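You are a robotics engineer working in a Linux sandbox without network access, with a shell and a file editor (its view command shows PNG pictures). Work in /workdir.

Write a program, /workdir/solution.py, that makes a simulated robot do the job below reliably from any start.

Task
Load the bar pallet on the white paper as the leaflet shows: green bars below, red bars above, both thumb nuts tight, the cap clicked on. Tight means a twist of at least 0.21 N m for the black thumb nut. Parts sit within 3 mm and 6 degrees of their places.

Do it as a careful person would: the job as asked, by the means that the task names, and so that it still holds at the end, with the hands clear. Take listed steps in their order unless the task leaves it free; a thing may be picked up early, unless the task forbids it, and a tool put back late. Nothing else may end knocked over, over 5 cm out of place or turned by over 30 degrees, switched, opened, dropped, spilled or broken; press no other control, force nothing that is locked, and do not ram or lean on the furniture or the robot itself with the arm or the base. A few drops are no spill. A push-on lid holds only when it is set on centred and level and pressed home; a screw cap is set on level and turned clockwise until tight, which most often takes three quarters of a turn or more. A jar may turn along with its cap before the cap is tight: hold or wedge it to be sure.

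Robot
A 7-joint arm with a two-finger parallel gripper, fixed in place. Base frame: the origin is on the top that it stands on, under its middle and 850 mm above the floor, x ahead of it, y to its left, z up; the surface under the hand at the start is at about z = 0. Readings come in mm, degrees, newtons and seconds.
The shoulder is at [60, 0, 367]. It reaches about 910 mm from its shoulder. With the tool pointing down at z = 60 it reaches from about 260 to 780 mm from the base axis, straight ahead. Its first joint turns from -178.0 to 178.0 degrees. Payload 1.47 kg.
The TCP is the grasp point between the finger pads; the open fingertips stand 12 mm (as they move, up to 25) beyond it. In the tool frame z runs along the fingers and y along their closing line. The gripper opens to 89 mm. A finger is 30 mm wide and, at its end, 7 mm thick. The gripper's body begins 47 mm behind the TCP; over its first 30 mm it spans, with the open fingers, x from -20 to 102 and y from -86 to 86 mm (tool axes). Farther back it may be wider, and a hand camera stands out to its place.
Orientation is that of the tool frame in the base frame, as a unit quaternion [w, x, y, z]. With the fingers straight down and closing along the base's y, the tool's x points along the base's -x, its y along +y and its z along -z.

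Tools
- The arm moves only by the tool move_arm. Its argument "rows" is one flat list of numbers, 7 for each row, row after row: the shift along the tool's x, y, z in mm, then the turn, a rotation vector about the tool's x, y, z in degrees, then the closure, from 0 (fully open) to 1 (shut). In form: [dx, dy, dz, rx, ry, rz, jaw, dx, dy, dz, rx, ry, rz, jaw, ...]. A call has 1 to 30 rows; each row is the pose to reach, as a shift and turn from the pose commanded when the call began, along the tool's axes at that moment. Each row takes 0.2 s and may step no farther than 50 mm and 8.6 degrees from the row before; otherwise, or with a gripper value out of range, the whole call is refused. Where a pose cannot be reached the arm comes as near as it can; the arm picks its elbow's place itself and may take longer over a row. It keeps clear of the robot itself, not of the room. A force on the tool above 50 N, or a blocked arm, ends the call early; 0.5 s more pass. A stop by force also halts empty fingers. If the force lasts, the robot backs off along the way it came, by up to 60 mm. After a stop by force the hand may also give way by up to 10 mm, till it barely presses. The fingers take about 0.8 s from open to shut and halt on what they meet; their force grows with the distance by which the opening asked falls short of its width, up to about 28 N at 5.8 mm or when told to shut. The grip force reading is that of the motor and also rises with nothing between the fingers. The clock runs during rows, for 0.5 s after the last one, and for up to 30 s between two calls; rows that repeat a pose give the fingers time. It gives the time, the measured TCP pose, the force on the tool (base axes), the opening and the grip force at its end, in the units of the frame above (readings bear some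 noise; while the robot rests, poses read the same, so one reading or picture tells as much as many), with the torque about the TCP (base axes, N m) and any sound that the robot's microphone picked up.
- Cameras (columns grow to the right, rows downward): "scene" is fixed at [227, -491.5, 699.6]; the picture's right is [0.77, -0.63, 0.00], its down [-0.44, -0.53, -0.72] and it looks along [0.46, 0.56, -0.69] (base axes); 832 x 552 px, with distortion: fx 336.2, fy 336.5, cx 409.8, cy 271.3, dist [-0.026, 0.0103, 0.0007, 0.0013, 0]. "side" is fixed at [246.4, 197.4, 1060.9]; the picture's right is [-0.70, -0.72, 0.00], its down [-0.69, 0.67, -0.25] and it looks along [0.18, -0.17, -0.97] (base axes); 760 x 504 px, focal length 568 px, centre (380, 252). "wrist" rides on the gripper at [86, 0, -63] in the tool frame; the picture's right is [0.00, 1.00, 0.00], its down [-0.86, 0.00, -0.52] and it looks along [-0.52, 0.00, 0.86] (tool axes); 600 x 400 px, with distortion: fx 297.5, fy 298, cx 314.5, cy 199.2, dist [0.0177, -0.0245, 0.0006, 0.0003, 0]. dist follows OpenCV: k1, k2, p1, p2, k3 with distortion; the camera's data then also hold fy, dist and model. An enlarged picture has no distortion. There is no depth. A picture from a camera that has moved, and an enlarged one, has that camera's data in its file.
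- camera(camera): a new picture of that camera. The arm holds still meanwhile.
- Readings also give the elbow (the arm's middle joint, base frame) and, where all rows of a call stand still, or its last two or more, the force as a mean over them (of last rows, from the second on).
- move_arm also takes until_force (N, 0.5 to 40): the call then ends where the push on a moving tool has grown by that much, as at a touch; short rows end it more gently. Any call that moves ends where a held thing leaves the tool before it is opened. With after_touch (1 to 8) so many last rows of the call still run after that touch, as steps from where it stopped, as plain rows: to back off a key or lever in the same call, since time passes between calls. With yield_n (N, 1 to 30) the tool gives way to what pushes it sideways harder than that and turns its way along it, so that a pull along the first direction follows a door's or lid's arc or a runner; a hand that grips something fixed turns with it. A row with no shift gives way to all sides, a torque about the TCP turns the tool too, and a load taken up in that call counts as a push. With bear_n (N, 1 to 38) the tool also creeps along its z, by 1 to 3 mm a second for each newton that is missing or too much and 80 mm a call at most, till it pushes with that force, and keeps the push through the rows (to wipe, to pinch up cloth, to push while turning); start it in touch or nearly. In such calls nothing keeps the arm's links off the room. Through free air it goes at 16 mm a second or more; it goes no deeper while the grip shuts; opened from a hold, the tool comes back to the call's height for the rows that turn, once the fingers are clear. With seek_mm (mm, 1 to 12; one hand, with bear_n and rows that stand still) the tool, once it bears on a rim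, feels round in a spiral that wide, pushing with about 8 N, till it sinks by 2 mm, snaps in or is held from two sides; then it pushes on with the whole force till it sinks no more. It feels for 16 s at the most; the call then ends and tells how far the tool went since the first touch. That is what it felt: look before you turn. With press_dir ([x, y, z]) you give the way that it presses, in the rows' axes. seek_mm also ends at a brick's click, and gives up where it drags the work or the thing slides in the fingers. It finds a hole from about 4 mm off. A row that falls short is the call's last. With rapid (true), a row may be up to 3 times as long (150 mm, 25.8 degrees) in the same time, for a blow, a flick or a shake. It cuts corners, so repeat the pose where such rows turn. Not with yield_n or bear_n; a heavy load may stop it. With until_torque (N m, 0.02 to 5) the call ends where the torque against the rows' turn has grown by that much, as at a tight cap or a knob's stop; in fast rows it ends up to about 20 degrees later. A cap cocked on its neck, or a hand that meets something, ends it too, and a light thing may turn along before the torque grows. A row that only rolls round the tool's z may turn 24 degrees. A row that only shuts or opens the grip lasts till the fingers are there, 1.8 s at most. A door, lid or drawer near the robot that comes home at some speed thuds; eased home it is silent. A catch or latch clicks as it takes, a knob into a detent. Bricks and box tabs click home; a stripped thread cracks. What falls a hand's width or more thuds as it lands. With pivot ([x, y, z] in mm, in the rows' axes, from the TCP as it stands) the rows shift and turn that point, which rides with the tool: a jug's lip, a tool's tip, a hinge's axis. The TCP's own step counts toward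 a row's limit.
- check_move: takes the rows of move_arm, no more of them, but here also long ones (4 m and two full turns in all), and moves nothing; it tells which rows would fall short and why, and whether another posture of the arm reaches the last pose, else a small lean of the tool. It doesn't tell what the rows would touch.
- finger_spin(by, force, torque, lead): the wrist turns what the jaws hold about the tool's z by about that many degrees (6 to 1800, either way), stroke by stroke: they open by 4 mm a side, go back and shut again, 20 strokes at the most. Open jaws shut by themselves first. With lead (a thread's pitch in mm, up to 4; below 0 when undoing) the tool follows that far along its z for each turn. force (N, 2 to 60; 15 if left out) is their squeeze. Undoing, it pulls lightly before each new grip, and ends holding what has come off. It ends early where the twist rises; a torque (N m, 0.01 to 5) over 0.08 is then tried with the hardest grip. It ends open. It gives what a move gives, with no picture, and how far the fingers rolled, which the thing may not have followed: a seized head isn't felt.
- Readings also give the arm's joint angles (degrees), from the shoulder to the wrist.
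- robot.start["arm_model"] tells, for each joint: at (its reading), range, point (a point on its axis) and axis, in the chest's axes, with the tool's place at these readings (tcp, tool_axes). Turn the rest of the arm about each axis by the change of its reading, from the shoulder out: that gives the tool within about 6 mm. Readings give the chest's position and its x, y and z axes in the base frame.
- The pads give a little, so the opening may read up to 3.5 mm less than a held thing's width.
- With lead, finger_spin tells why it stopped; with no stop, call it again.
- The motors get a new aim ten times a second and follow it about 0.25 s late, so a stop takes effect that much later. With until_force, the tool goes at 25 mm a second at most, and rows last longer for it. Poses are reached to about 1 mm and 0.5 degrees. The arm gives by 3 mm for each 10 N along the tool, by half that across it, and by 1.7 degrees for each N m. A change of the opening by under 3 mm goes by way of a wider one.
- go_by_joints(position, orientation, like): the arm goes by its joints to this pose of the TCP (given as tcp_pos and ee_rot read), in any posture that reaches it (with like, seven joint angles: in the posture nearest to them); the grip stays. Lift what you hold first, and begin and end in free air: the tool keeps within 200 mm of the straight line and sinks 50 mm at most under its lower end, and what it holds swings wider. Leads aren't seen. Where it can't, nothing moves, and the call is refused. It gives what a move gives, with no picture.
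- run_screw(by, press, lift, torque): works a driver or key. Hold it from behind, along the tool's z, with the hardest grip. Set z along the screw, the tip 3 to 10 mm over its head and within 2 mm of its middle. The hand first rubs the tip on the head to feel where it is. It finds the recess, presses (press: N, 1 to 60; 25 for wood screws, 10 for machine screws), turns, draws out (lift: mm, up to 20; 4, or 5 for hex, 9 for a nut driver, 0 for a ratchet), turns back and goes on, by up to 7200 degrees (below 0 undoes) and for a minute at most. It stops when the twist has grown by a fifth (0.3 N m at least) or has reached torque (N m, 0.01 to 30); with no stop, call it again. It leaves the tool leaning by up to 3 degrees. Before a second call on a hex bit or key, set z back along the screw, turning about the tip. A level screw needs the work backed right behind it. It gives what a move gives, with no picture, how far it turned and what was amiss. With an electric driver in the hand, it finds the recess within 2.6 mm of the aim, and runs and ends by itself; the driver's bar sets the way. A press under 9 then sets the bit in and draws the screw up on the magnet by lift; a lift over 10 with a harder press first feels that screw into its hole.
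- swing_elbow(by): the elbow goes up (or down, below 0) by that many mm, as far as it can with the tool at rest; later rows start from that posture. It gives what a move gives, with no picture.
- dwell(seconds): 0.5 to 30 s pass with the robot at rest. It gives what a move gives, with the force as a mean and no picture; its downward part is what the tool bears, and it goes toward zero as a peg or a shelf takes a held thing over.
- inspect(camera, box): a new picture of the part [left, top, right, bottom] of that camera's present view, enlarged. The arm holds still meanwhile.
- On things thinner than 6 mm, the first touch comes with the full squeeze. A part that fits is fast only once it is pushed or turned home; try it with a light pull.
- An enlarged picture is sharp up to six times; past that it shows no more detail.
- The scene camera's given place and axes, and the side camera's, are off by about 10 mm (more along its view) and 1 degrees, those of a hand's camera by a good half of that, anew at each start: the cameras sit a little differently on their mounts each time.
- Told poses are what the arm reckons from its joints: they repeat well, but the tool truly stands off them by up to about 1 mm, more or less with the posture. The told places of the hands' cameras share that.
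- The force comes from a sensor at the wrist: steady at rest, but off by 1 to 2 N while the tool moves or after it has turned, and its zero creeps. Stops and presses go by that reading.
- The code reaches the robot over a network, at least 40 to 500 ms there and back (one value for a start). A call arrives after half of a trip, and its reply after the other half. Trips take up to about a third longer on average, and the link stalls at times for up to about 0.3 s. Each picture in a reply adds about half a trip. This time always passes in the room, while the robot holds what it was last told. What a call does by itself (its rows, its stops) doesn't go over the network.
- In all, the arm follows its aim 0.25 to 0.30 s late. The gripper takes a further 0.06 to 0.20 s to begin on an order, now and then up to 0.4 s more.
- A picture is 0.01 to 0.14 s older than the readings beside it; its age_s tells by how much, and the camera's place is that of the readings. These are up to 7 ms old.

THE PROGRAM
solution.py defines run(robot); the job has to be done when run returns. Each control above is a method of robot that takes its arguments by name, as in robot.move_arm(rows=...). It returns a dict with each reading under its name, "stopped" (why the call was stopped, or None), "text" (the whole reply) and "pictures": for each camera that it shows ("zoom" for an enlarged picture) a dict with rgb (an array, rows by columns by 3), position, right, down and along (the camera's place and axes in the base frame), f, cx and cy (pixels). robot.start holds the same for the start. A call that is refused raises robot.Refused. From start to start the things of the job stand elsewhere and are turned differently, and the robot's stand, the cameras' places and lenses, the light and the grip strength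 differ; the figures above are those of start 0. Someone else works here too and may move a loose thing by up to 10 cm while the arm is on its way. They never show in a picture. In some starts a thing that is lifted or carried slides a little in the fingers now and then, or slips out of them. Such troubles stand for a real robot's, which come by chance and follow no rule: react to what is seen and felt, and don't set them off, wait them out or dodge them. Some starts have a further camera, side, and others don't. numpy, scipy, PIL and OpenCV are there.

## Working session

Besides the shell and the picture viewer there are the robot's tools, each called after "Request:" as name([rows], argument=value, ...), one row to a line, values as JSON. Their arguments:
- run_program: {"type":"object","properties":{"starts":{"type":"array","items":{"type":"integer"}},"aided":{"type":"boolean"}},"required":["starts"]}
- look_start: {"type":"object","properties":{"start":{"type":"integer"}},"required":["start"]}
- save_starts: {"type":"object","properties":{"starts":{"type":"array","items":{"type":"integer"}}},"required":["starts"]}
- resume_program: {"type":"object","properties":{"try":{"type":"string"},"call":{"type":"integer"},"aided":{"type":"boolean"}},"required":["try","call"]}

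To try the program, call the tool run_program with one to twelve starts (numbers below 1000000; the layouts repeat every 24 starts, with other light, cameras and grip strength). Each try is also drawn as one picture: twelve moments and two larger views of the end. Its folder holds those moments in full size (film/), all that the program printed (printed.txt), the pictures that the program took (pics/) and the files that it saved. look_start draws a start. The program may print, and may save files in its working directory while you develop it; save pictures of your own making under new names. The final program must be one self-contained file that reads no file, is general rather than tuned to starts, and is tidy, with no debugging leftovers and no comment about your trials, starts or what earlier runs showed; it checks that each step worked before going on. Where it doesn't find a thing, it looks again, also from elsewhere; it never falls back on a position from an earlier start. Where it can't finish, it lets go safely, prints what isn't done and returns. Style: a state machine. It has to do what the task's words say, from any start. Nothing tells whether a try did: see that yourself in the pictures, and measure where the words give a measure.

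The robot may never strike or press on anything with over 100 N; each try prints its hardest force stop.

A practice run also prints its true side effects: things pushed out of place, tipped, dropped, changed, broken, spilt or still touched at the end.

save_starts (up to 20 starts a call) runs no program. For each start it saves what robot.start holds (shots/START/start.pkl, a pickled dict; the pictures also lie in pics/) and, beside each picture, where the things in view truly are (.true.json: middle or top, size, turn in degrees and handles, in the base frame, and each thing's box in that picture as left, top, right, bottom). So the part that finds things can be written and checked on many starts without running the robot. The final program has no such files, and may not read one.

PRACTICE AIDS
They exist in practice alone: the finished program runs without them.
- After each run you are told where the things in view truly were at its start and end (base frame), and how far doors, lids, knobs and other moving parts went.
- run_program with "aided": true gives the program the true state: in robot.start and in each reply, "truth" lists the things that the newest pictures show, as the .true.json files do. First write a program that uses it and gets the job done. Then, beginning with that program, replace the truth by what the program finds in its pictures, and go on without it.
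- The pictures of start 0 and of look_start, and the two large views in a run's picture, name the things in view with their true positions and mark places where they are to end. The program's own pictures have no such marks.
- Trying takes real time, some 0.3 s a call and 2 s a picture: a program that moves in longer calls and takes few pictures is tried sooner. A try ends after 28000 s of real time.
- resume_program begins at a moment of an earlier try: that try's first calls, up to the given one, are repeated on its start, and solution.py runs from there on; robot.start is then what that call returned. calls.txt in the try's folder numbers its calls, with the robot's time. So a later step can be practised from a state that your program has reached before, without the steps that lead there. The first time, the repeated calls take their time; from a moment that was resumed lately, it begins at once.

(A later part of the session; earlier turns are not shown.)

```bash
cd /workdir && cat src/30_vision.py src/40_detect.py
```

```text
# ---------------------------------------------------------------- pictures and model fitting

class View:
    """One picture with its camera; `mount` corrects the told place of the hand camera."""

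    def __init__(self, picture, mount=None, tool=None, opening=None):
        self.rgb = cv2.GaussianBlur(np.asarray(picture["rgb"], np.float32), (0, 0), 0.6)
        self.height, self.width = self.rgb.shape[:2]
        axes = np.array([picture["right"], picture["down"], picture["along"]], float).T
        self.told = frame(picture["position"], Rotation.from_matrix(axes).as_matrix())
        self.focal = np.array([picture["f"], picture.get("fy", picture["f"])], float)
        self.centre = np.array([picture["cx"], picture["cy"]], float) - 0.5
        self.dist = np.array(picture.get("dist", np.zeros(5)), float)
        self.mount = np.eye(4) if mount is None else mount
        self.tool, self.opening = tool, opening
        self.blocked = np.zeros((self.height, self.width), np.uint8)
        if tool is not None:
            for box in finger_boxes(opening):
                self.paint(self.blocked, carry(tool, block(*box)), 1, self.focal[0] / 100)
            for points in STAND:
                self.paint(self.blocked, points, 1, 1)

    @property
    def pose(self):
        return self.told @ self.mount

    @property
    def eye(self):
        return self.pose[:3, 3]

    def project(self, points, pose=None):
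        local = carry(inverse(self.pose if pose is None else pose), points)
        depth = np.maximum(local[..., 2], 1.0)
        x, y = local[..., 0] / depth, local[..., 1] / depth
        k1, k2, p1, p2 = self.dist[:4]
        r2 = np.minimum(x * x + y * y, 2.6)
        gain = 1 + k1 * r2 + k2 * r2 * r2
        bent = np.stack([x * gain + 2 * p1 * x * y + p2 * (r2 + 2 * x * x),
                         y * gain + 2 * p2 * x * y + p1 * (r2 + 2 * y * y)], -1)
        return bent * self.focal + self.centre

    def rays(self, pixels):
        flat_xy = ((np.asarray(pixels, float).reshape(-1, 1, 2) - self.centre) / self.focal)
        xy = cv2.undistortPoints(flat_xy, np.eye(3), self.dist).reshape(-1, 2)
        return unit(np.c_[xy, np.ones(len(xy))]) @ self.pose[:3, :3].T

    def on_level(self, pixels, z):
        """Where the pixels' rays meet the level z."""
        rays = self.rays(pixels)
        return self.eye + rays * ((z - self.eye[2]) / np.minimum(rays[:, 2:], -1e-3))

    def scale(self, point):
        """Pixels per millimetre at a point."""
        return self.focal[0] / max((np.asarray(point) - self.eye) @ self.pose[:3, 2], 1.0)

    def inside(self, pixels, margin=2):
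        u, v = pixels[..., 0], pixels[..., 1]
        return (u >= margin) & (v >= margin) & (u < self.width - 1 - margin) & (v < self.height - 1 - margin)

    def lookup(self, image, pixels):
        u = np.clip(np.round(pixels[..., 0]).astype(int), 0, self.width - 1)
        v = np.clip(np.round(pixels[..., 1]).astype(int), 0, self.height - 1)
        return image[v, u]

    def sees(self, points, margin=2):
        pixels = self.project(points)
        return self.inside(pixels, margin) & (self.lookup(self.blocked, pixels) == 0)

    def paint(self, image, corners, value, grow):
        """Fill the outline of a convex solid, grown by so many pixels."""
        corners = corners[(corners - self.eye) @ self.pose[:3, 2] > 10]
        if len(corners) < 3:
            return
        hull = cv2.convexHull(np.clip(self.project(corners), -9000, 9000).round().astype(np.int32))
        cv2.fillConvexPoly(image, hull, value)
        cv2.polylines(image, [hull], True, value, max(1, int(2 * grow)))

    def heights(self, cover):
        """For each pixel, the height under which things are hidden by fingers or by `cover`."""
        image = np.full(self.blocked.shape, -99, np.float32)
        for corners in sorted(cover, key=lambda c: c[:, 2].max()):
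            self.paint(image, corners, float(corners[:, 2].max()) - 3, 2)
        image[self.blocked > 0] = 9999
        return image


def cue(rgb, name):
    """How strongly colours show a part's look, from about 0 to 1."""
    r, g, b = rgb[..., 0], rgb[..., 1], rgb[..., 2]
    top = np.maximum(np.maximum(r, g), b) + 12
    if name == "red":
        return (r - np.maximum(g, b) - 0.8 * np.maximum(g - b, 0)) / top
    if name == "green":
        return (g - np.maximum(r, 0.85 * b)) / top
    if name == "blue":
        return (b - np.maximum(r, 0.8 * g)) / top
    if name == "yellow":
        return (np.minimum(g, 1.1 * r) - b - 0.6 * np.maximum(0.75 * r - g, 0)) / top
    return 1 - np.log(top / 12) / 3


def outline(shape, pose, view, heights, spacing=4.0):
    """Visible points of a shape's edges: points (own frame), pixels, outward normals, cues."""
    points, ahead, cues = [], [], []
    for corners, name in shape.solids:
        pixels = np.clip(view.project(carry(pose, corners)), -9000, 9000)
        order = cv2.convexHull(pixels.astype(np.float32), returnPoints=False).ravel()
        order = np.r_[order, order[0]]
        along = np.r_[0, np.cumsum(np.linalg.norm(np.diff(pixels[order], axis=0), axis=1))]
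        marks = np.arange(spacing / 2, along[-1], max(spacing, along[-1] / 260))
        side = np.searchsorted(along, marks, "right") - 1
        a, b = corners[order[side]], corners[order[side + 1]]
        spot = a + (b - a) * ((marks - along[side]) / np.diff(along)[side])[:, None]
        points.append(spot)
        ahead.append(spot + 0.1 * unit(b - a))
        cues += [name] * len(spot)
    eye = carry(inverse(pose), view.eye)
    for ends, normals in shape.creases:
        if (normals @ unit(eye - ends.mean(0))).min() > 0.06:
            length = np.linalg.norm(np.diff(view.project(carry(pose, ends)), axis=0))
            spot = np.linspace(*ends, int(np.clip(length / spacing, 1, 90)) + 2)[1:-1]
            points.append(spot)
            ahead.append(spot + 0.1 * unit(ends[1] - ends[0]))
            cues += ["any"] * len(spot)
    for middle, normal, radius, name in shape.rims:
        if unit(eye - middle) @ normal < 0.3:
            continue
        a = unit(np.cross(normal, (0.6, 0.7, 0.3)))
        b = np.cross(a, normal)
        count = int(np.clip(9 * radius * view.scale(carry(pose, middle)) / spacing, 12, 48))
        angle = np.arange(count)[:, None] * 2 * np.pi / count
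        spot = middle + radius * (np.cos(angle) * a + np.sin(angle) * b)
        points.append(spot)
        ahead.append(spot + 0.1 * (np.cos(angle) * b - np.sin(angle) * a))
        cues += [name] * count
    points, ahead = np.vstack(points), np.vstack(ahead)
    pixels = view.project(carry(pose, points))
    tangents = unit(view.project(carry(pose, ahead)) - pixels)
    keep = view.inside(pixels, 3) & (view.lookup(heights, pixels) < carry(pose, points)[:, 2])
    return points[keep], pixels[keep], tangents[keep] @ np.array([[0, -1], [1, 0]]), np.array(cues)[keep]


def find_edges(view, pixels, normals, cues, reach):
    """Offset along each normal to the likeliest edge, and how clear that edge is (0 to 1)."""
    steps = np.arange(-reach - 2.5, reach + 2.51, 0.5)
    line = pixels[:, None] + steps[:, None] * normals[:, None]
    across = (normals @ np.array([[0, 1], [-1, 0]]))[:, None]
    profile = sum(cv2.remap(view.rgb, (line + k * across).astype(np.float32), None, cv2.INTER_LINEAR,
                            borderMode=cv2.BORDER_REPLICATE) for k in (-1, 0, 1)) / 3
    slope = np.linalg.norm(profile[:, 5:-3] - profile[:, 3:-5], axis=2)
    before, after = profile[:, :-8], profile[:, 8:]
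    gate = np.ones_like(slope)
    for name in set(cues) - {"any"}:
        rows = cues == name
        drop = cue(before[rows], name) - cue(after[rows], name)
        gate[rows] = np.clip(drop / (0.1 if name in ("hole", "dark") else 0.2), 0, 1)
    middle = slope[:, 1:-1]
    peak = (middle >= slope[:, :-2]) & (middle > slope[:, 2:])
    offsets = steps[5:-5]
    clear = peak * gate[:, 1:-1] * middle / (middle + 12) * (middle > 3)
    best = np.argmax(clear * np.exp(-0.5 * (offsets / (1.2 * reach)) ** 2), axis=1)
    rows = np.arange(len(best))
    a, b, c = (slope[rows, best + k] for k in range(3))
    fine = 0.25 * (a - c) / np.minimum(a - 2 * b + c, -1e-6)
    return offsets[best] + np.clip(fine, -0.25, 0.25), clear[rows, best]


def nudged(pose, change, axes):
    """A pose shifted along, and turned about, the given axes through its own origin."""
    return frame(pose[:3, 3] + axes @ change[:3], turn(axes @ change[3:6]) @ pose[:3, :3])


def match_edges(shape, pose, view, heights, reach):
    """Pair a shape's outline with edges: misses (pixels), clearness, span and how the misses move."""
    points, pixels, normals, cues = outline(shape, pose, view, heights)
    if len(points) < 8:
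        return None
    span = float(np.clip(np.ceil(max(reach, 0.6) * view.scale(pose[:3, 3])), 2, 60))
    offsets, clear = find_edges(view, pixels, normals, cues, span)
    world = carry(pose, points)
    pull = np.stack([((view.project(world + 0.05 * axis) - pixels) * normals).sum(1) / 0.05 for axis in np.eye(3)], 1)
    return offsets, clear, span, world, pull


def fit_together(parts, views, slack, reach, axes=np.eye(3), cover=(), mount_slack=None):
    """Fit parts to the edges in the views, setting each one's pose and its share of outline on an edge.

    `slack` is how far a pose may be off (mm and degrees, along `axes`) and `reach` how far to look
    for edges at first (mm). With `mount_slack` the hand camera's mount is fitted as well.
    """
    spread = np.maximum(np.r_[np.tile(slack, len(parts)), np.zeros(6) if mount_slack is None else mount_slack], 1e-4)
    state = np.zeros(len(spread))
    first, mount = [part.pose for part in parts], views[0].mount
    first_mount = mount.copy()
    heights = [view.heights(cover) for view in views]
    for narrowing in (1, 1, 0.6, 0.35, 0.2, 0.1, 0):
        found, owners, leeway = [], [], []
        for k, part in enumerate(parts):
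            part.share = part.agreed = part.score = 0.0
            for view, hidden in zip(views, heights):
                match = match_edges(SHAPE[part.kind], part.pose, view, hidden, narrowing * reach)
                if match is None:
                    continue
                offsets, clear, span, world, pull = match
                slopes = np.zeros((len(offsets), len(state)))
                slopes[:, 6 * k:6 * k + 6] = np.c_[pull @ axes, np.radians(np.cross(world - part.middle, pull)) @ axes]
                slopes[:, -6:] = -np.c_[pull @ view.pose[:3, :3],
                                        np.radians(np.cross(world - view.eye, pull)) @ view.pose[:3, :3]]
                found.append((slopes, offsets, clear, np.full(len(clear), span / 4)))
                owners.append(k)
                leeway.append(max(1.0, (0.9 if part.kind == "pallet" else 0.45) * view.scale(part.middle)))
        if not found:
            return
        slopes, offsets, clear, width = (np.concatenate(column) for column in zip(*found))
        step = np.zeros(len(state))
        for soft in (4, 2, 1, 1, 1):
            weight = clear / (1 + ((slopes @ step - offsets) / (soft * width)) ** 2) ** 2 / (1 + width ** 2)
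            normal = slopes.T @ (slopes * weight[:, None]) + np.diag(spread ** -2.0)
            step = np.linalg.solve(normal, slopes.T @ (weight * offsets) - state / spread ** 2)
        state = state + step
        hits = [(np.abs(slopes @ step - offsets) < pixels) & (clear > 0.2)
                for (slopes, offsets, clear, _), pixels in zip(found, leeway)]
        for k, part in enumerate(parts):
            part.pose = nudged(first[k], state[6 * k:6 * k + 6], axes)
            own = [hit for hit, owner in zip(hits, owners) if owner == k]
            shares = [hit.sum() / max(len(hit), 80 if part.kind == "pallet" else 20) for hit in own] or [0.0]
            part.share, part.agreed = max(shares), np.mean(shares)
            part.score = sum(hit.sum() - 0.7 * (~hit).sum() for hit in own)
        if mount_slack is not None:
            mount[:] = first_mount @ frame(state[-6:-3], turn(state[-3:]))


def fit(kind, pose, views, slack, reach, axes=np.eye(3), cover=()):
    part = Part(kind, pose)
    part.views = views
    fit_together([part], views, slack, reach, axes, cover)
    return part

# ---------------------------------------------------------------- finding parts

CELL = 2.0
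REST_HEIGHT = {"green": 14.5, "red": 14.5, "divider": 20.0, "strap": 20.0, "nut": 10.0, "cap": 11.0, "pallet": 0.0}


class Overhead:
    """A picture redrawn from above on one level, as far as the arm reaches."""

    def __init__(self, view, level):
        self.view, self.level = view, level
        border = np.mgrid[0:view.width:9j, 0:view.height:9j].reshape(2, -1).T
        spots = np.clip(view.on_level(border, level)[:, :2], (-200, -900), (960, 900))
        self.low = spots.min(0)
        x, y = (np.arange(a, b + CELL, CELL) for a, b in zip(self.low, spots.max(0)))
        grid = np.stack([*np.meshgrid(x, y), np.full((len(y), len(x)), level)], -1)
        self.pixels = view.project(grid)
        self.known = (view.inside(self.pixels) & (view.lookup(view.blocked, self.pixels) == 0)
                      & ((grid - view.eye) @ view.pose[:3, 2] > 30))
        blur = 0.4 * CELL * view.scale(view.on_level([view.centre], level)[0])
        rgb = cv2.GaussianBlur(view.rgb, (0, 0), blur) if blur > 0.6 else view.rgb
        self.rgb = cv2.remap(rgb, self.pixels.astype(np.float32), None, cv2.INTER_LINEAR)

    def place(self, column, row):
        return np.array([*(self.low + CELL * np.array([column, row])), self.level])

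    def stencil(self, kind, pose, spot, border):
        """Weights that average inside a part's outline, and in a border round it."""
        corners = carry(pose, SHAPE[kind].corners)
        slant = (spot - self.view.eye)[:2] / (self.view.eye[2] - self.level)
        shadow = (corners[:, :2] + (corners[:, 2:] - corners[:, 2].mean()) * slant) / CELL
        half = int(np.abs(shadow).max() + border / CELL + 3)
        inner = np.zeros((2 * half + 1,) * 2, np.uint8)
        cv2.fillConvexPoly(inner, cv2.convexHull((16 * (shadow + half)).astype(np.int32)), 1, shift=4)
        away = cv2.distanceTransform(1 - inner, cv2.DIST_L2, 3) * CELL
        ring = (away > 2) & (away <= 2 + border)
        return (inner / inner.sum()).astype(np.float32), (ring / ring.sum()).astype(np.float32)

    def matches(self, kind, look, least, yaws, border=6, lie=np.eye(4)):
        """Poses where `look` (0 to 1) fills a part's outline and stops there, best first."""
        look = np.where(self.known, look, 0).astype(np.float32)
        unknown = (~self.known).astype(np.float32)
        area = 4 * HALF[kind][0] * HALF[kind][1] / CELL ** 2
        pad, found = int(HALF[kind][0] / CELL) + 8, []
        _, _, stats, middles = cv2.connectedComponentsWithStats((look > 0.5).astype(np.uint8))
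        for (left, top, width, height, size), middle in zip(stats[1:], middles[1:]):
            if size < 0.3 * area:
                continue
            window = np.s_[max(top - pad, 0):top + height + pad, max(left - pad, 0):left + width + pad]
            scores = []
            for yaw in yaws:
                inner, ring = self.stencil(kind, flat(0, 0, 0, yaw) @ lie, self.place(*middle), border)
                scores.append(cv2.filter2D(look[window] + 0.4 * unknown[window], -1, inner - ring))
            best, which = np.max(scores, 0), np.argmax(scores, 0)
            peak = (best >= cv2.dilate(best, np.ones((9, 9)))) & (best > least)
            for row, column in np.argwhere(peak):
                x, y, _ = self.place(column + window[1].start, row + window[0].start)
                found.append((best[row, column], flat(x, y, REST_HEIGHT[kind], yaws[which[row, column]]) @ lie))
        poses = []
        for _, pose in sorted(found, key=lambda match: -match[0]):
            if not any(overlap(kind, pose, other) for other in poses):
                poses.append(pose)
        return poses


@functools.lru_cache(maxsize=3)
def overhead(view, level):
    return Overhead(view, level)


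def overlap(kind, a, b):
    """Whether two poses of a kind of part claim the same room."""
    return bool((np.abs(carry(inverse(a), b[:3, 3])[:2]) < 1.6 * np.array(HALF[kind][:2])).all())


def ramp(value, low, high):
    return np.clip((value - low) / (high - low), 0, 1)


def darkness(chart, width):
    """How much darker each place is than what lies round it, for things up to a width."""
    light = np.log(chart.rgb.max(2) + 8)
    cells = int(width / CELL) | 1
    brush = cv2.getStructuringElement(cv2.MORPH_ELLIPSE if cells < 40 else cv2.MORPH_RECT, (cells, cells))
    return cv2.morphologyEx(np.where(chart.known, light, 0), cv2.MORPH_CLOSE, brush) - light


def guess_plates(view, kind):
    """Poses where five dark spots stand like the pallet's pins."""
    chart = overhead(view, REST_HEIGHT[kind] + 4)
    holes = cv2.morphologyEx(np.where(chart.known, darkness(chart, 18), 0), cv2.MORPH_OPEN, np.ones((2, 2)))
    holes = cv2.GaussianBlur(holes, (0, 0), 1.3)
    around = cv2.medianBlur(np.clip(chart.rgb[::2, ::2], 0, 255).astype(np.uint8), 7).astype(np.float32)
    yellow = cue(around, "yellow")
    suits = yellow > 0.3 if kind == "divider" else (yellow < 0.25) & (np.ptp(around, axis=2) < 0.35 * around.max(2))
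    spots = np.argwhere((holes >= cv2.dilate(holes, np.ones((7, 7)))) & (holes > 0.1))
    spots = spots[suits[spots[:, 0] // 2, spots[:, 1] // 2]]
    spots = spots[np.argsort(-holes[tuple(spots.T)])[:400]] @ (1j, 1)
    pattern = np.array([x + 1j * y for x, y, _ in PINS]) / CELL
    way = (spots[None] - spots[:, None]) / (pattern[4] - pattern[0])
    first, last = np.nonzero(np.abs(np.abs(way) - 1) < 0.05)
    places = spots[first, None] + way[first, last, None] * (pattern - pattern[0])
    misses = np.abs(places[:, 1:4, None] - spots).min(2, initial=99).max(1) * CELL
    poses = []
    for k in np.argsort(misses)[:8]:
        middle = places[k, 0] - way[first[k], last[k]] * pattern[0]
        pose = flat(*chart.place(middle.real, middle.imag)[:2], REST_HEIGHT[kind],
                    np.angle(way[first[k], last[k]], deg=True))
        if misses[k] < 4.5 and not any(overlap(kind, pose, other) for other in poses):
            poses.append(pose)
    return poses


def guess(view, kind):
    """Likely poses of a kind of part in a picture."""
    if kind in PLATES:
        return guess_plates(view, kind)
    chart = overhead(view, REST_HEIGHT[kind] if kind in BARS else 9.0)
    if kind in BARS:
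        return chart.matches(kind, ramp(cue(chart.rgb, kind), 0.08, 0.2), 0.5, np.arange(0, 180, 6))
    if kind == "cap":
        return chart.matches(kind, ramp(cue(chart.rgb, "blue"), 0.12, 0.28), 0.45, [0])
    if kind == "nut":
        grey = ramp(np.ptp(chart.rgb, axis=2), 45, 25)
        look = (grey * ramp(darkness(chart, 56), 0.2, 0.55)).astype(np.float32)
        filled = cv2.morphologyEx(look, cv2.MORPH_CLOSE, cv2.getStructuringElement(cv2.MORPH_ELLIPSE, (13, 13)))
        poses = chart.matches(kind, look, 0.45, [0], 5)[:5]
        return poses + [pose for pose in chart.matches(kind, (2 * filled + look) / 3, 0.3, [0], 5)
                        if not any(overlap(kind, pose, other) for other in poses)]
    loaded = np.max([cue(chart.rgb, name) for name in ("red", "green", "yellow")], 0)
    look = np.maximum(ramp(darkness(chart, 170), 0.5, 0.9), 0.45 * ramp(loaded, 0.2, 0.3))
    return chart.matches(kind, look, 0.45, np.arange(0, 180, 5), 12)[:3]


def colours_at(view, pose, points):
    """Colours of the visible ones among points of a part."""
    world = carry(pose, points)
    return view.lookup(view.rgb, view.project(world)[view.sees(world)])


def hole_contrast(view, pose, middle, radius):
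    """How far the colour inside a hole's rim differs from that round it."""
    inside, around = (colours_at(view, pose, drum(*middle[:2], [(r * radius, middle[2]) for r in radii], 10))
                      for radii in ((0.3, 0.65), (1.45, 1.75)))
    if min(len(inside), len(around)) < 8:
        return 0.0
    around = np.median(around, 0)
    return float(np.median(np.linalg.norm(inside - around, axis=1)) / (np.linalg.norm(around) + 20))


def half_turn(pose):
    return pose @ flat(0, 0, 0, 180)


def upside_down(part):
    return part.pose @ frame((0, 0, 5 if part.kind == "nut" else 0), turn((180, 0, 0)))


def right_way_round(part, views, slack, cover=()):
    """Of a part whose outline looks the same from both ends, the way round that its holes or pins show."""
    if part.kind in PLATES:
        return part
    other = upside_down(part) if part.kind in ROUND else half_turn(part.pose)
    both = [fit(part.kind, pose, views, slack, 2.5, cover=cover) for pose in (part.pose, other)]
    if part.kind not in BARS:
        return max(both, key=lambda p: p.score)
    return max(both, key=lambda p: sum(hole_contrast(view, p.pose, (BAR_HOLE, 0, 12.5), 5.4) for view in views))


def fit_level(kind, pose, views, cover=()):
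    slack = (8, 8, 0.5, 0.2, 0.2, 5) if kind == "pallet" else (6, 6, 2.5, 0.7, 0.7, 0.1 if kind in ROUND else 5)
    return right_way_round(fit(kind, pose, views, slack, 7, cover=cover), views, slack, cover)


def fit_askew(part, views, cover=()):
    """The part, or a better fit in which it leans on something or lies on top of it."""
    kind, sight = part.kind, unit(views[0].eye - part.middle)
    level = flat(*part.middle, yaw_of(part.pose) if kind not in ROUND else 0)
    if kind in ROUND:
        tilts = [(2, tilt * heading(yaw)) for tilt in (14, 40, 90, 135) for yaw in range(0, 360, 45)]
        tilts += [(lift, (tilt, 0, 0)) for lift in (0, 25, 50, 75) for tilt in (0, 180)]
    else:
        tilts = [(lift + abs(pitch), (roll, pitch, 0)) for lift in (0, 12, 26, 44)
                 for roll, pitch in ((0, 0), (0, 13), (0, -13), (20, 0), (-20, 0))]
    slack = (6, 6, 8, 12, 12, 12) if kind in ROUND else (6, 6, 8, 8, 8, 5)
    starts = [part.pose] + [shifted(level @ frame(rotation=turn(tilt)), sight * lift / sight[2]) for lift, tilt in tilts]
    best = max((fit(kind, pose, views, slack, 5, cover=cover) for pose in starts), key=lambda p: p.score)
    best = right_way_round(fit(kind, best.pose, views, slack, 4, cover=cover), views, slack, cover)
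    return best if best.score > part.score + 0.15 * abs(best.score) else part


def find_tipped_pallet(views):
    """The pallet where it has tipped over a long edge on to the tips of its pins, or None."""
    slack, starts = (8, 8, 6, 6, 6, 6), []
    for view in views:
        chart = overhead(view, TIPPED[2, 3])
        for pose in chart.matches("pallet", ramp(darkness(chart, 190), 0.5, 0.9), 0.5, np.arange(0, 360, 8), 12, TIPPED)[:2]:
            starts += [pose, flat(*pose[:2, 3], 0, yaw_of(pose) + 180) @ TIPPED]
    rough = [fit("pallet", pose, views, slack, 16) for pose in starts]
    fine = [fit("pallet", pose, views, slack, 5) for part in sorted(rough, key=lambda p: -p.score)[:3]
            for pose in (part.pose, half_turn(part.pose))]
    return max((part for part in fine if part.share > 0.6 and part.agreed > 0.4), key=lambda p: p.score, default=None)


def detect(view, kinds, cover=()):
    return [fit_level(kind, pose, [view], cover) for kind in kinds for pose in guess(view, kind)[:8]]


def plain_ground(view, cover):
    """A function that tells for points how far the nearest edge or unseen place on the table is."""
    chart = Overhead(view, 0.0)
    light = cv2.GaussianBlur(np.log(chart.rgb + 16), (0, 0), 1.0)
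    edges = cv2.morphologyEx(light, cv2.MORPH_GRADIENT, np.ones((3, 3))).max(2) > 0.11
    hidden = view.lookup(view.heights(cover), chart.pixels) > 0
    room = CELL * cv2.distanceTransform(np.pad(chart.known & ~edges & ~hidden, 1).astype(np.uint8), cv2.DIST_L2, 3)

    def room_at(points):
        cells = np.clip(((points[..., :2] - chart.low) / CELL + 1.5).astype(int), 0, np.array(room.shape[::-1]) - 1)
        return room[cells[..., 1], cells[..., 0]]

    return room_at
```

```bash
cd /workdir && cat src/50_arm.py src/60_plan.py
```

```text
# ---------------------------------------------------------------- the arm

class Chain:
    """The arm's kinematics, from the model that the robot tells."""

    def __init__(self, start):
        model, chest = start["arm_model"], np.array(start["chest position"], float)
        self.zero = np.array(model["at"], float)
        self.limits = np.array(model["range"], float) + (4, -4)
        self.limits[3] = (26, 178)
        self.points = np.array(model["point"], float) + chest
        self.axes = unit(np.array(model["axis"], float))
        self.tool = frame(model["tcp"] + chest, Rotation.from_matrix(np.array(model["tool_axes"]).T).as_matrix())
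        self.shoulder = self.points[0]

    def forward(self, joints):
        """Tool pose, and a point on each joint's axis with that axis."""
        rotation, shift, points, axes = np.eye(3), np.zeros(3), [], []
        for point, axis, angle in zip(self.points, self.axes, joints - self.zero):
            points.append(rotation @ point + shift)
            axes.append(rotation @ axis)
            rotation = rotation @ turn(axis * angle)
            shift = points[-1] - rotation @ point
        return frame(shift, rotation) @ self.tool, np.array(points), np.array(axes)

    def solve(self, goal, like, weights=(0.05, 0.05, 1, 0.05, 0.3, 0.05, 0.02)):
        """Joint angles for a tool pose, in a posture near `like`; None if there are none."""
        joints = np.clip(like, *self.limits.T)
        for count in range(45):
            pose, points, axes = self.forward(joints)
            miss = np.r_[(goal[:3, 3] - pose[:3, 3]) / 300, np.radians(turn_of(goal[:3, :3] @ pose[:3, :3].T))]
            if count > 12 and np.linalg.norm(miss) < 3e-4:
                return joints
            slopes = np.vstack([np.cross(axes, pose[:3, 3] - points).T / 300, axes.T])
            pull = np.square(weights) * (3e-3 if count < 12 else 0.0)
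            stiff = pull + (2e-3 if count < 12 else 2e-4)
            for _ in range(3):
                step = np.degrees(np.linalg.solve(slopes.T @ slopes + np.diag(stiff),
                                                  slopes.T @ miss + pull * np.radians(like - joints)))
                stuck = ((joints <= self.limits[:, 0]) & (step < -1e-3)) | ((joints >= self.limits[:, 1]) & (step > 1e-3))
                if not stuck.any():
                    break
                stiff = stiff + 1e4 * stuck
            joints = np.clip(joints + step * min(1, 25 / max(np.abs(step).max(), 1e-9)), *self.limits.T)
        return None

    def radius(self, point):
        return gap(point, self.shoulder)

    def bearing(self, point):
        return np.degrees(np.arctan2(*(point - self.shoulder)[1::-1]))

    def within(self, point, near, far):
        """The nearest point in a ring round the base."""
        ring = self.shoulder + np.clip(self.radius(point), near, far) * heading(self.bearing(point))
        return np.array([ring[0], ring[1], point[2]])

    def posture(self, goal):
        """Joint angles for a tool pose with the elbow up and near the line to the hand, or None."""
        wrist = goal[:3, 3] - 270 * goal[:3, 2]
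        radius = self.radius(wrist)
        lean, bend = (np.interp(radius, (200, 700), ends) for ends in ((5, 55), (155, 60)))
        for swing in (0, 25) if 190 < radius < 240 else (0,):
            like = np.array([self.bearing(wrist), lean, swing, bend, swing, 35, 0])
            like[6] = wrap(yaw_of(self.forward(like)[0]) - yaw_of(goal))
            joints = self.solve(goal, like)
            if joints is not None:
                points = self.forward(joints)[1] - self.shoulder
                swung = abs(points[3] @ unit(np.cross(points[4], UP)))
                if swung < 150 and np.hypot(*points[4, :2]) > 138 and abs(joints[4]) < 80:
                    return joints
        return None

    def legs(self, start, end, depth=3):
        """Postures to pass through so that the tool keeps near the straight line, but off the base."""
        a, b = self.forward(start)[0], self.forward(end)[0]
        least = min(self.radius(a), self.radius(b), 330)

        def on_line(share):
            return self.within(a[:3, 3] + share * (b[:3, 3] - a[:3, 3]), least, np.inf)

        strays = False
        for share in (0.25, 0.5, 0.75):
            pose = self.forward(start + share * (end - start))[0]
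            off = pose[:3, 3] - on_line(share)
            lean = np.linalg.norm(pose[:3, 2] - (a[:3, 2] + share * (b[:3, 2] - a[:3, 2])))
            strays |= np.linalg.norm(off) > 45 or off[2] < -10 or lean > 0.17
        if depth and strays:
            like = (start + end) / 2
            pose = self.forward(like)[0]
            level = turn(np.degrees(np.cross(pose[:3, 2], unit(a[:3, 2] + b[:3, 2])))) @ pose[:3, :3]
            middle = self.solve(frame(on_line(0.5), level), like, np.ones(7))
            if middle is not None:
                return self.legs(start, middle, depth - 1) + self.legs(middle, end, depth - 1)
        return [end]


class Arm:
    """The robot's calls, in base-frame poses. `aim` is the pose that it was last told."""

    def __init__(self, robot):
        self.robot, self.reading = robot, robot.start
        self.chain = Chain(robot.start)
        self.aim = self.pose
        self.closure = 0.0
        self.mount = np.eye(4)
        self.heard = ""

    @property
    def pose(self):
        w, x, y, z = self.reading["ee_rot"]
        return frame(self.reading["tcp_pos"], Rotation.from_quat([x, y, z, w]).as_matrix())

    @property
    def joints(self):
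        return np.array(self.reading["joint angles"], float)

    @property
    def opening(self):
        return self.reading["opening"]

    @property
    def force(self):
        return np.array(self.reading["force"], float)

    def call(self, name, **arguments):
        self.reading = getattr(self.robot, name)(**arguments)
        self.heard += " " + str(self.reading.get("heard", ""))
        return self.reading["stopped"]

    def rows(self, goal, step=35.0, swing=7.0):
        change = inverse(self.aim) @ goal
        whole = np.r_[change[:3, 3], turn_of(change)]
        count = int(max(1, np.ceil(np.linalg.norm(whole[:3]) / step), np.ceil(np.linalg.norm(whole[3:]) / swing)))
        return [[*(whole * k / count), self.closure] for k in range(1, count + 1)]

    def move(self, goal, step=35.0, swing=7.0, **guard):
        """Move straight to a pose; returns whether the move ran to its end."""
        while True:
            rows = self.rows(goal, step, swing)
            begin, last = self.aim, np.array(rows[:30][-1])
            stopped = self.call("move_arm", rows=[float(v) for row in rows[:30] for v in row], **guard)
            self.aim = begin @ frame(last[:3], turn(last[3:6]))
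            if stopped and "row's line" in stopped:
                way = self.aim[:3, 3] - begin[:3, 3]
                share = np.clip((self.pose[:3, 3] - begin[:3, 3]) @ way / max(way @ way, 1e-6), 0, 1)
                self.aim = begin @ frame(share * last[:3], turn(share * last[3:6]))
            elif stopped or np.linalg.norm(self.aim[:3, 3] - self.pose[:3, 3]) > 6:
                self.aim = self.pose
                return False
            if stopped or len(rows) <= 30:
                return not stopped

    def shift(self, by, **how):
        return self.move(shifted(self.aim, by), **how)

    def unwind(self, angle):
        """Roll the hand till the last joint stands at an angle."""
        part = (angle - self.joints[6]) / 2
        for _ in range(2):
            self.move(self.aim @ flat(0, 0, 0, part), swing=20)

    def can_move(self, goal):
        reply = self.robot.check_move(rows=[float(v) for row in self.rows(goal, 45.0, 8.0)[:30] for v in row])
        return "fall short" not in reply["text"] or str(reply.get("would fall short")).startswith("no")

    def travel(self, goal, joints):
        """Go by the joints through free air; returns whether the arm got there."""
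        legs = self.chain.legs(self.joints, joints)
        for leg in legs:
            pose = goal if leg is legs[-1] else self.chain.forward(leg)[0]
            x, y, z, w = Rotation.from_matrix(pose[:3, :3]).as_quat()
            try:
                stopped = self.call("go_by_joints", position=pose[:3, 3].tolist(), orientation=[w, x, y, z],
                                    like=leg.tolist())
            except self.robot.Refused:
                if leg is legs[-1]:
                    return False
                continue
            self.aim = self.pose if stopped else pose
            if stopped:
                return False
        return True

    def feel_in(self, force, width):
        """Press down and feel round for a hole."""
        down = -self.aim[2, :3]
        self.call("move_arm", rows=[0, 0, 0, 0, 0, 0, self.closure] * 5, bear_n=force, seek_mm=width,
                  press_dir=down.tolist())
        self.aim = self.pose

    def spin(self, degrees, torque, lead):
        """Turn what stands between the fingers clockwise; returns whether the twist rose to the torque."""
        stopped = self.call("finger_spin", by=int(degrees), force=15, torque=torque, **({"lead": lead} if lead else {}))
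        self.aim = self.pose
        return "torque asked for" in (stopped or "")

    def set_opening(self, opening):
        """The opening that the fingers take during the next move."""
        self.closure = float(np.clip(1 - opening / FULL_OPENING, 0, 1))

    def grip(self, opening):
        self.set_opening(opening)
        self.call("move_arm", rows=[0, 0, 0, 0, 0, 0, self.closure])

    def look(self, box=None):
        """A picture of the hand camera, or an enlarged part of it."""
        if box is None:
            self.call("dwell", seconds=0.5)
            picture = self.robot.camera(camera="wrist")["pictures"]["wrist"]
        else:
            picture = self.robot.inspect(camera="wrist", box=[int(v) for v in box])["pictures"]["zoom"]
        return View(picture, self.mount, self.pose, self.opening)

    def zoom(self, view, point, size):
        """Enlarge so many millimetres round a point of the view just taken."""
        half = np.clip(size * view.scale(point) / 2, 34, view.height / 2) * np.array([view.width / view.height, 1])
        middle = np.clip(view.project(point), half, (view.width, view.height) - half)
        return self.look(np.r_[middle - half, middle + half].round())

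    def fixed_views(self):
        names = [name for name in self.robot.start["pictures"] if name != "wrist"]
        return [View(self.robot.camera(camera=name)["pictures"][name]) for name in names]

# ---------------------------------------------------------------- the work area and grasps

CRUISE = 165.0
# Per kind: width, opening to pick, opening to let go, and the height in the part at which the fingers aim.
GRIP = {"green": (25, 38, 32, 0.5), "red": (25, 38, 32, 0.5), "divider": (50, 64, 58, -3.5),
        "strap": (50, 64, 58, -3.5), "nut": (32, 45, 41, 2.5), "cap": (20, 33, 28, 3.0)}
REGRIP_COST = 7.0  # of putting a part down to grip it anew
WOUND = -80.0  # the last joint's angle from which a nut's strokes have room
BULK = np.array([(104, 0, -66), (-68, 0, -110), (0, 62, -70), (0, -62, -70), (44, 0, -260), (-44, 0, -260)])


class Bench:
    """What is known of the work area."""

    def __init__(self, chain):
        self.chain = chain
        self.loose, self.pallet = [], None
        self.seated = []  # (kind, pin)
        self.area = chain.shoulder[None, :2].astype(np.float32)
        self.stations = []
        self.grounds = []  # how much free table there is round a point, by earlier pictures

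    def widen(self, part):
        """Count the room above a part to the area in which the hand may work."""
        self.area = cv2.convexHull(np.vstack([self.area, part.corners[:, :2]]).astype(np.float32))[:, 0]

    def beyond(self, point):
        """How far a point lies outside the area."""
        return -cv2.pointPolygonTest(self.area, (float(point[0]), float(point[1])), True)

    def open_air(self, point):
        """The nearest place in which the hand, with all that it holds, can be turned freely."""
        a, b = self.stations[0], self.stations[-1]
        way = (b - a) * (1, 1, 0)
        spine = a + way * np.clip((point - a) @ way / max(way @ way, 1.0), 0, 1)
        aside = (point - spine) * (1, 1, 0)
        point = point - aside + unit(aside) * min(np.linalg.norm(aside), 100)
        return self.chain.within(point, 290, 640)

    def seat(self, kind, pin):
        level = next(level for name, level, _ in LEAFLET if name == kind)
        return self.pallet.pose @ seat_on_pallet(kind, level, pin)

    def stack(self):
        return [Part(kind, self.seat(kind, pin)) for kind, pin in self.seated]

    def cover(self):
        return [part.corners for part in self.stack()]

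    def in_stack(self, part):
        """Whether a sighting is only that of something already seated."""
        if part.kind == "pallet":
            return False
        return any(kind == part.kind and gap(self.seat(kind, pin), part.pose) < (20 if kind in ROUND else 45)
                   and (kind in ROUND or abs(self.seat(kind, pin)[:3, 0] @ part.pose[:3, 0]) > 0.98)
                   for kind, pin in self.seated)

    def way_out(self, part):
        """The shift, away from the base, that brings a part out from under the robot's plate."""
        away = heading(self.chain.bearing(part.middle))
        for distance in range(0, 160, 10):
            points = (part.points + distance * away)[:, :2]
            if not ((points > PLATE[0, :2] - 10) & (points < PLATE[1, :2] + 10)).all(1).any():
                break
        return distance * away

    def next_step(self):
        """The kind of part that the leaflet asks for next and the pins still free for it."""
        for kind, _, pins in LEAFLET:
            free = [pin for pin in pins if (kind, pin) not in self.seated]
            if free:
                return kind, free
        return None, []

    def obstacles(self, but=None):
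        parts = [part for part in [self.pallet] + self.loose + self.stack() if part and part is not but]
        return np.vstack(STAND + [part.points for part in parts])

    def risk(self, tools, opening, points):
        """A cost for passing through tool poses; infinite where the hand doesn't fit or reach."""
        out = max(self.beyond(point) for tool in tools for point in carry(tool, BULK))
        room = min(hand_clearance(pose, opening, points) for pose in along(tools)) if out < 100 else 0
        cost = max(out - 45, 0) / 12 + max(5 - room, 0) / 2
        for tool in tools:
            joints = self.chain.posture(tool) if room > 1.2 else None
            if joints is None:
                return np.inf
            strain = (joints[3] - 172, abs(joints[4]) - 12, 6 - joints[5], abs(joints[6]) - 158)
            cost += np.maximum(strain, 0) @ (1 / 8, 1 / 25, 1 / 10, 1 / 10)
        return cost

    def beside(self, tool):
        """A pose next to one over the pallet, from which the camera sees the pins past a held plate."""
        sides = [shifted(tool, side * self.pallet.pose[:3, 1] + 10 * UP) for side in (70, -70)]
        return min(sides, key=lambda side: (self.chain.posture(side) is None, gap(side, self.open_air(side[:3, 3]))))

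    def placing(self, kind, held, pins, points, enough=0.3):
        """The cheapest (cost, pin, tool pose) that sets a held part on the pallet."""
        if kind in PLATES:
            points = points[points[:, 2] > self.seat(kind, pins[0])[2, 3] - 2]
        options = []
        for pin in pins:
            for spin in range(0, 360, 30) if kind in ROUND else (0,):
                tool = self.seat(kind, pin) @ flat(0, 0, 0, spin) @ inverse(held)
                wrung = abs(wrap(self.chain.bearing(tool[:3, 3]) - yaw_of(tool)) - (WOUND if kind == "nut" else 0))
                options.append((max(wrung - 150, 0) / 10 + wrung / (120 if kind in ROUND else 900), pin, tool))
        best = (np.inf, None, None)
        for cost, pin, tool in sorted(options, key=lambda option: option[0]):
            if cost + enough >= best[0]:
                break
            cost += self.risk([tool, hover_over(tool, kind, held)], GRIP[kind][2], points)
            if cost < best[0]:
                best = (cost, pin, tool)
        return best

    def plan(self, part, hand, barred, beat=np.inf):
        """The cheapest (cost, grasp) for a part. One that can't go straight on to a pin costs more."""
        kind, pins = part.kind, self.next_step()[1]
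        points, everything = self.obstacles(part), self.obstacles()
        best = (beat, None)
        for cost, grasp in grasps(part):
            if cost + 0.2 >= best[0]:
                break
            tool = part.pose @ grasp
            hover = backed_off(tool)
            cost += 0 if alike(hover, hand, 25, 12) else 0.4
            cost += 0 if square(kind, grasp) else REGRIP_COST
            if (cost >= best[0] or any(alike(tool, other, 12, 7) for other in barred)
                    or hand_lowest(tool, GRIP[kind][0])[1] < part.corners[:, 2].min() + 9):
                continue
            cost += self.risk([tool, hover], GRIP[kind][1], points)
            if cost < best[0] and square(kind, grasp):
                cost += min(self.placing(kind, inverse(grasp), pins, everything)[0], REGRIP_COST)
            if cost < best[0]:
                best = (cost, grasp)
        return best

    def resting_places(self, kind, held, grounds):
        """Tool poses that put a held part down on free ground in easy reach, best first."""
        points, rest = self.obstacles(), put_down(kind, held)
        length, width, _ = HALF[kind]
        spine = np.outer(np.linspace(-1, 1, 9), (length - width, 0, 0))
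        options = []
        for radius, bearing in itertools.product(range(270, 660, 20), range(-120, 121, 3)):
            spot = self.chain.shoulder + radius * heading(bearing)
            out = max(self.beyond(spot), 0)
            for spin in range(0, 360, 45) if out < 70 else ():
                pose = flat(spot[0], spot[1], 0, bearing + spin)
                room = np.max([room_at(carry(pose, spine)) for room_at in grounds], 0).min() - width
                if room > 6 + out / 2:
                    options.append((max(35 - room, 0) / 6 + abs(radius - 430) / 80 + out / 25, pose))
        places = []
        for cost, pose in sorted(options, key=lambda option: option[0])[:600]:
            nearest = (np.abs(carry(inverse(pose), points))[:, :2] - (length, width)).max(1).min()
            if nearest > 16 and len(places) < 40:
                cost += self.risk([pose @ rest, backed_off(pose @ rest)], GRIP[kind][1], points)
                places += [(cost, pose @ rest)] * bool(cost < np.inf)
        return [tool for _, tool in sorted(places, key=lambda place: place[0])]


def put_down(kind, held):
    """The tool pose that rests a held part on the origin, as nearly upright as the hand can lean."""
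    axis, opening = held[:3, 2], GRIP[kind][1]
    for lean in np.arange(min(180 - tilt_of(held), 50), -4, -4):
        tool = hand_down((0, 0, 0), 0) @ frame(rotation=turn(lean * unit(np.cross(axis, -UP))))
        part = Part(kind, tool @ held)
        tips, body = hand_lowest(tool, opening)
        lowest = min(part.corners[:, 2].min(), tips)
        if body > lowest + 9:
            break
    return inverse(flat(*part.middle[:2], lowest, 0 if kind in ROUND else yaw_of(part.pose))) @ tool


def along(tools, spacing=14):
    """Poses on the straight ways between tool poses."""
    poses = [tools[0]]
    for a, b in zip(tools, tools[1:]):
        count = int(np.linalg.norm(b[:3, 3] - a[:3, 3]) / spacing) + 1
        poses += [shifted(a, (b[:3, 3] - a[:3, 3]) * k / count) for k in range(1, count + 1)]
    return poses


def backed_off(tool):
    """A tool pose drawn back along the fingers up to the cruising height."""
    return tool @ frame((0, 0, min((CRUISE - tool[2, 3]) / tool[2, 2], -60)))


def hover_over(tool, kind, held):
    """A tool pose raised till the held part is clear above the pins."""
    lowest = Part(kind, tool @ held).corners[:, 2].min()
    return shifted(tool, UP * (PINS[0][2] + (30 if kind in ROUND else 16) - lowest))


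def square(kind, grasp):
    """Whether a part held like this can be put on a pin without a new grip.

    A bar that is held far from its hole jams on the pin.
    """
    lean, pads = 180 - tilt_of(grasp), carry(grasp, (0, 0, 19))
    if kind in BARS and abs(pads[0] - BAR_HOLE) > 28:
        return False
    return abs(grasp[2, 1]) < 0.07 and lean < (3.5 if kind in ROUND else 32)


@functools.lru_cache(maxsize=None)
def ways_to_grip(kind):
    """Tool poses in the part's frame, and what each costs wherever the part lies."""
    width, opening, _, tip = GRIP[kind]
    if kind in BARS:
        options = itertools.product((0, 180), (0, 8, -8, 16, -16, 24, -24, 34, -34), (0, 10, -10, 18, -18),
                                    (14, 24, 4, 34, -6, -22, -36))
    elif kind in PLATES:
        options = itertools.product((0, 180), (0, 7, -7, 14, -14, 21, -21, 28, -28), (0,), range(-40, 41, 10))
    else:
        options = itertools.product(range(0, 360, 15), range(-180, 180, 10), (0,), (0,))
    poses, costs = [], []
    for spin, pitch, roll, offset in options:
        rotation = hand_down((0, 0, 0), spin)[:3, :3] @ turn((0, pitch, 0)) @ turn((roll, 0, 0))
        sag = 15 * abs(rotation[2, 0]) + (opening / 2 + 7) * abs(rotation[2, 1])
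        height = tip if kind in ROUND else max(tip, sag - (8 if kind in BARS else 5))
        poses.append(frame((offset, 0, height), rotation) @ frame((0, 0, -tip_reach(width))))
        costs.append(abs(pitch) / (6 if kind in ROUND else 16) + abs(roll) / 3
                     + abs(offset - (BAR_HOLE if kind in BARS else 0)) / 14)
    return np.array(poses), np.array(costs)


def grasps(part):
    """(cost, tool pose in the part's frame), cheapest first, with the fingertips above what the part lies on."""
    width, opening, _, tip = GRIP[part.kind]
    poses, costs = ways_to_grip(part.kind)
    level = np.degrees(np.arctan2(part.pose[2, 1], part.pose[2, 0])) if part.kind in ROUND else 0
    tools = part.pose @ flat(0, 0, 0, level) @ poses
    slope, roll, down = np.abs(tools[:, 2, 0]), np.abs(tools[:, 2, 1]), np.clip(-tools[:, 2, 2], 1e-3, 1)
    room = tools[:, 2] @ (0, 0, tip_reach(width), 1) - (opening / 2 + 7) * roll - part.corners[:, 2].min()
    lean = np.degrees(np.arccos(down))
    if part.kind in ROUND:
        # A leaning finger takes the part with its lower corner.
        aside = np.clip(15 - (room - 1.5 - 4 * down) / np.maximum(slope, 1e-3), 0, 10)
        depth = np.minimum(4, (room - 1.5 - (15 - aside) * slope) / down)
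        tools[:, :3, 3] += (aside * np.sign(tools[:, 2, 0]))[:, None] * tools[:, :3, 0] + depth[:, None] * tools[:, :3, 2]
        costs, fits = costs + (lean / 42) ** 2 + aside / 12 + (4 - depth) / 4, (lean < 56) & (depth > 0.3)
    else:
        short = np.maximum(15 * slope - room + (-1.5 if part.kind in PLATES else 1), 0)
        tools[:, 2, 3] += short
        costs, fits = costs + lean / 16 + short, (lean < 48) & (short < 5)
    costs = costs + 8 * roll
    return [(costs[k], inverse(part.pose) @ tools[k]) for k in np.argsort(costs) if fits[k]]
```

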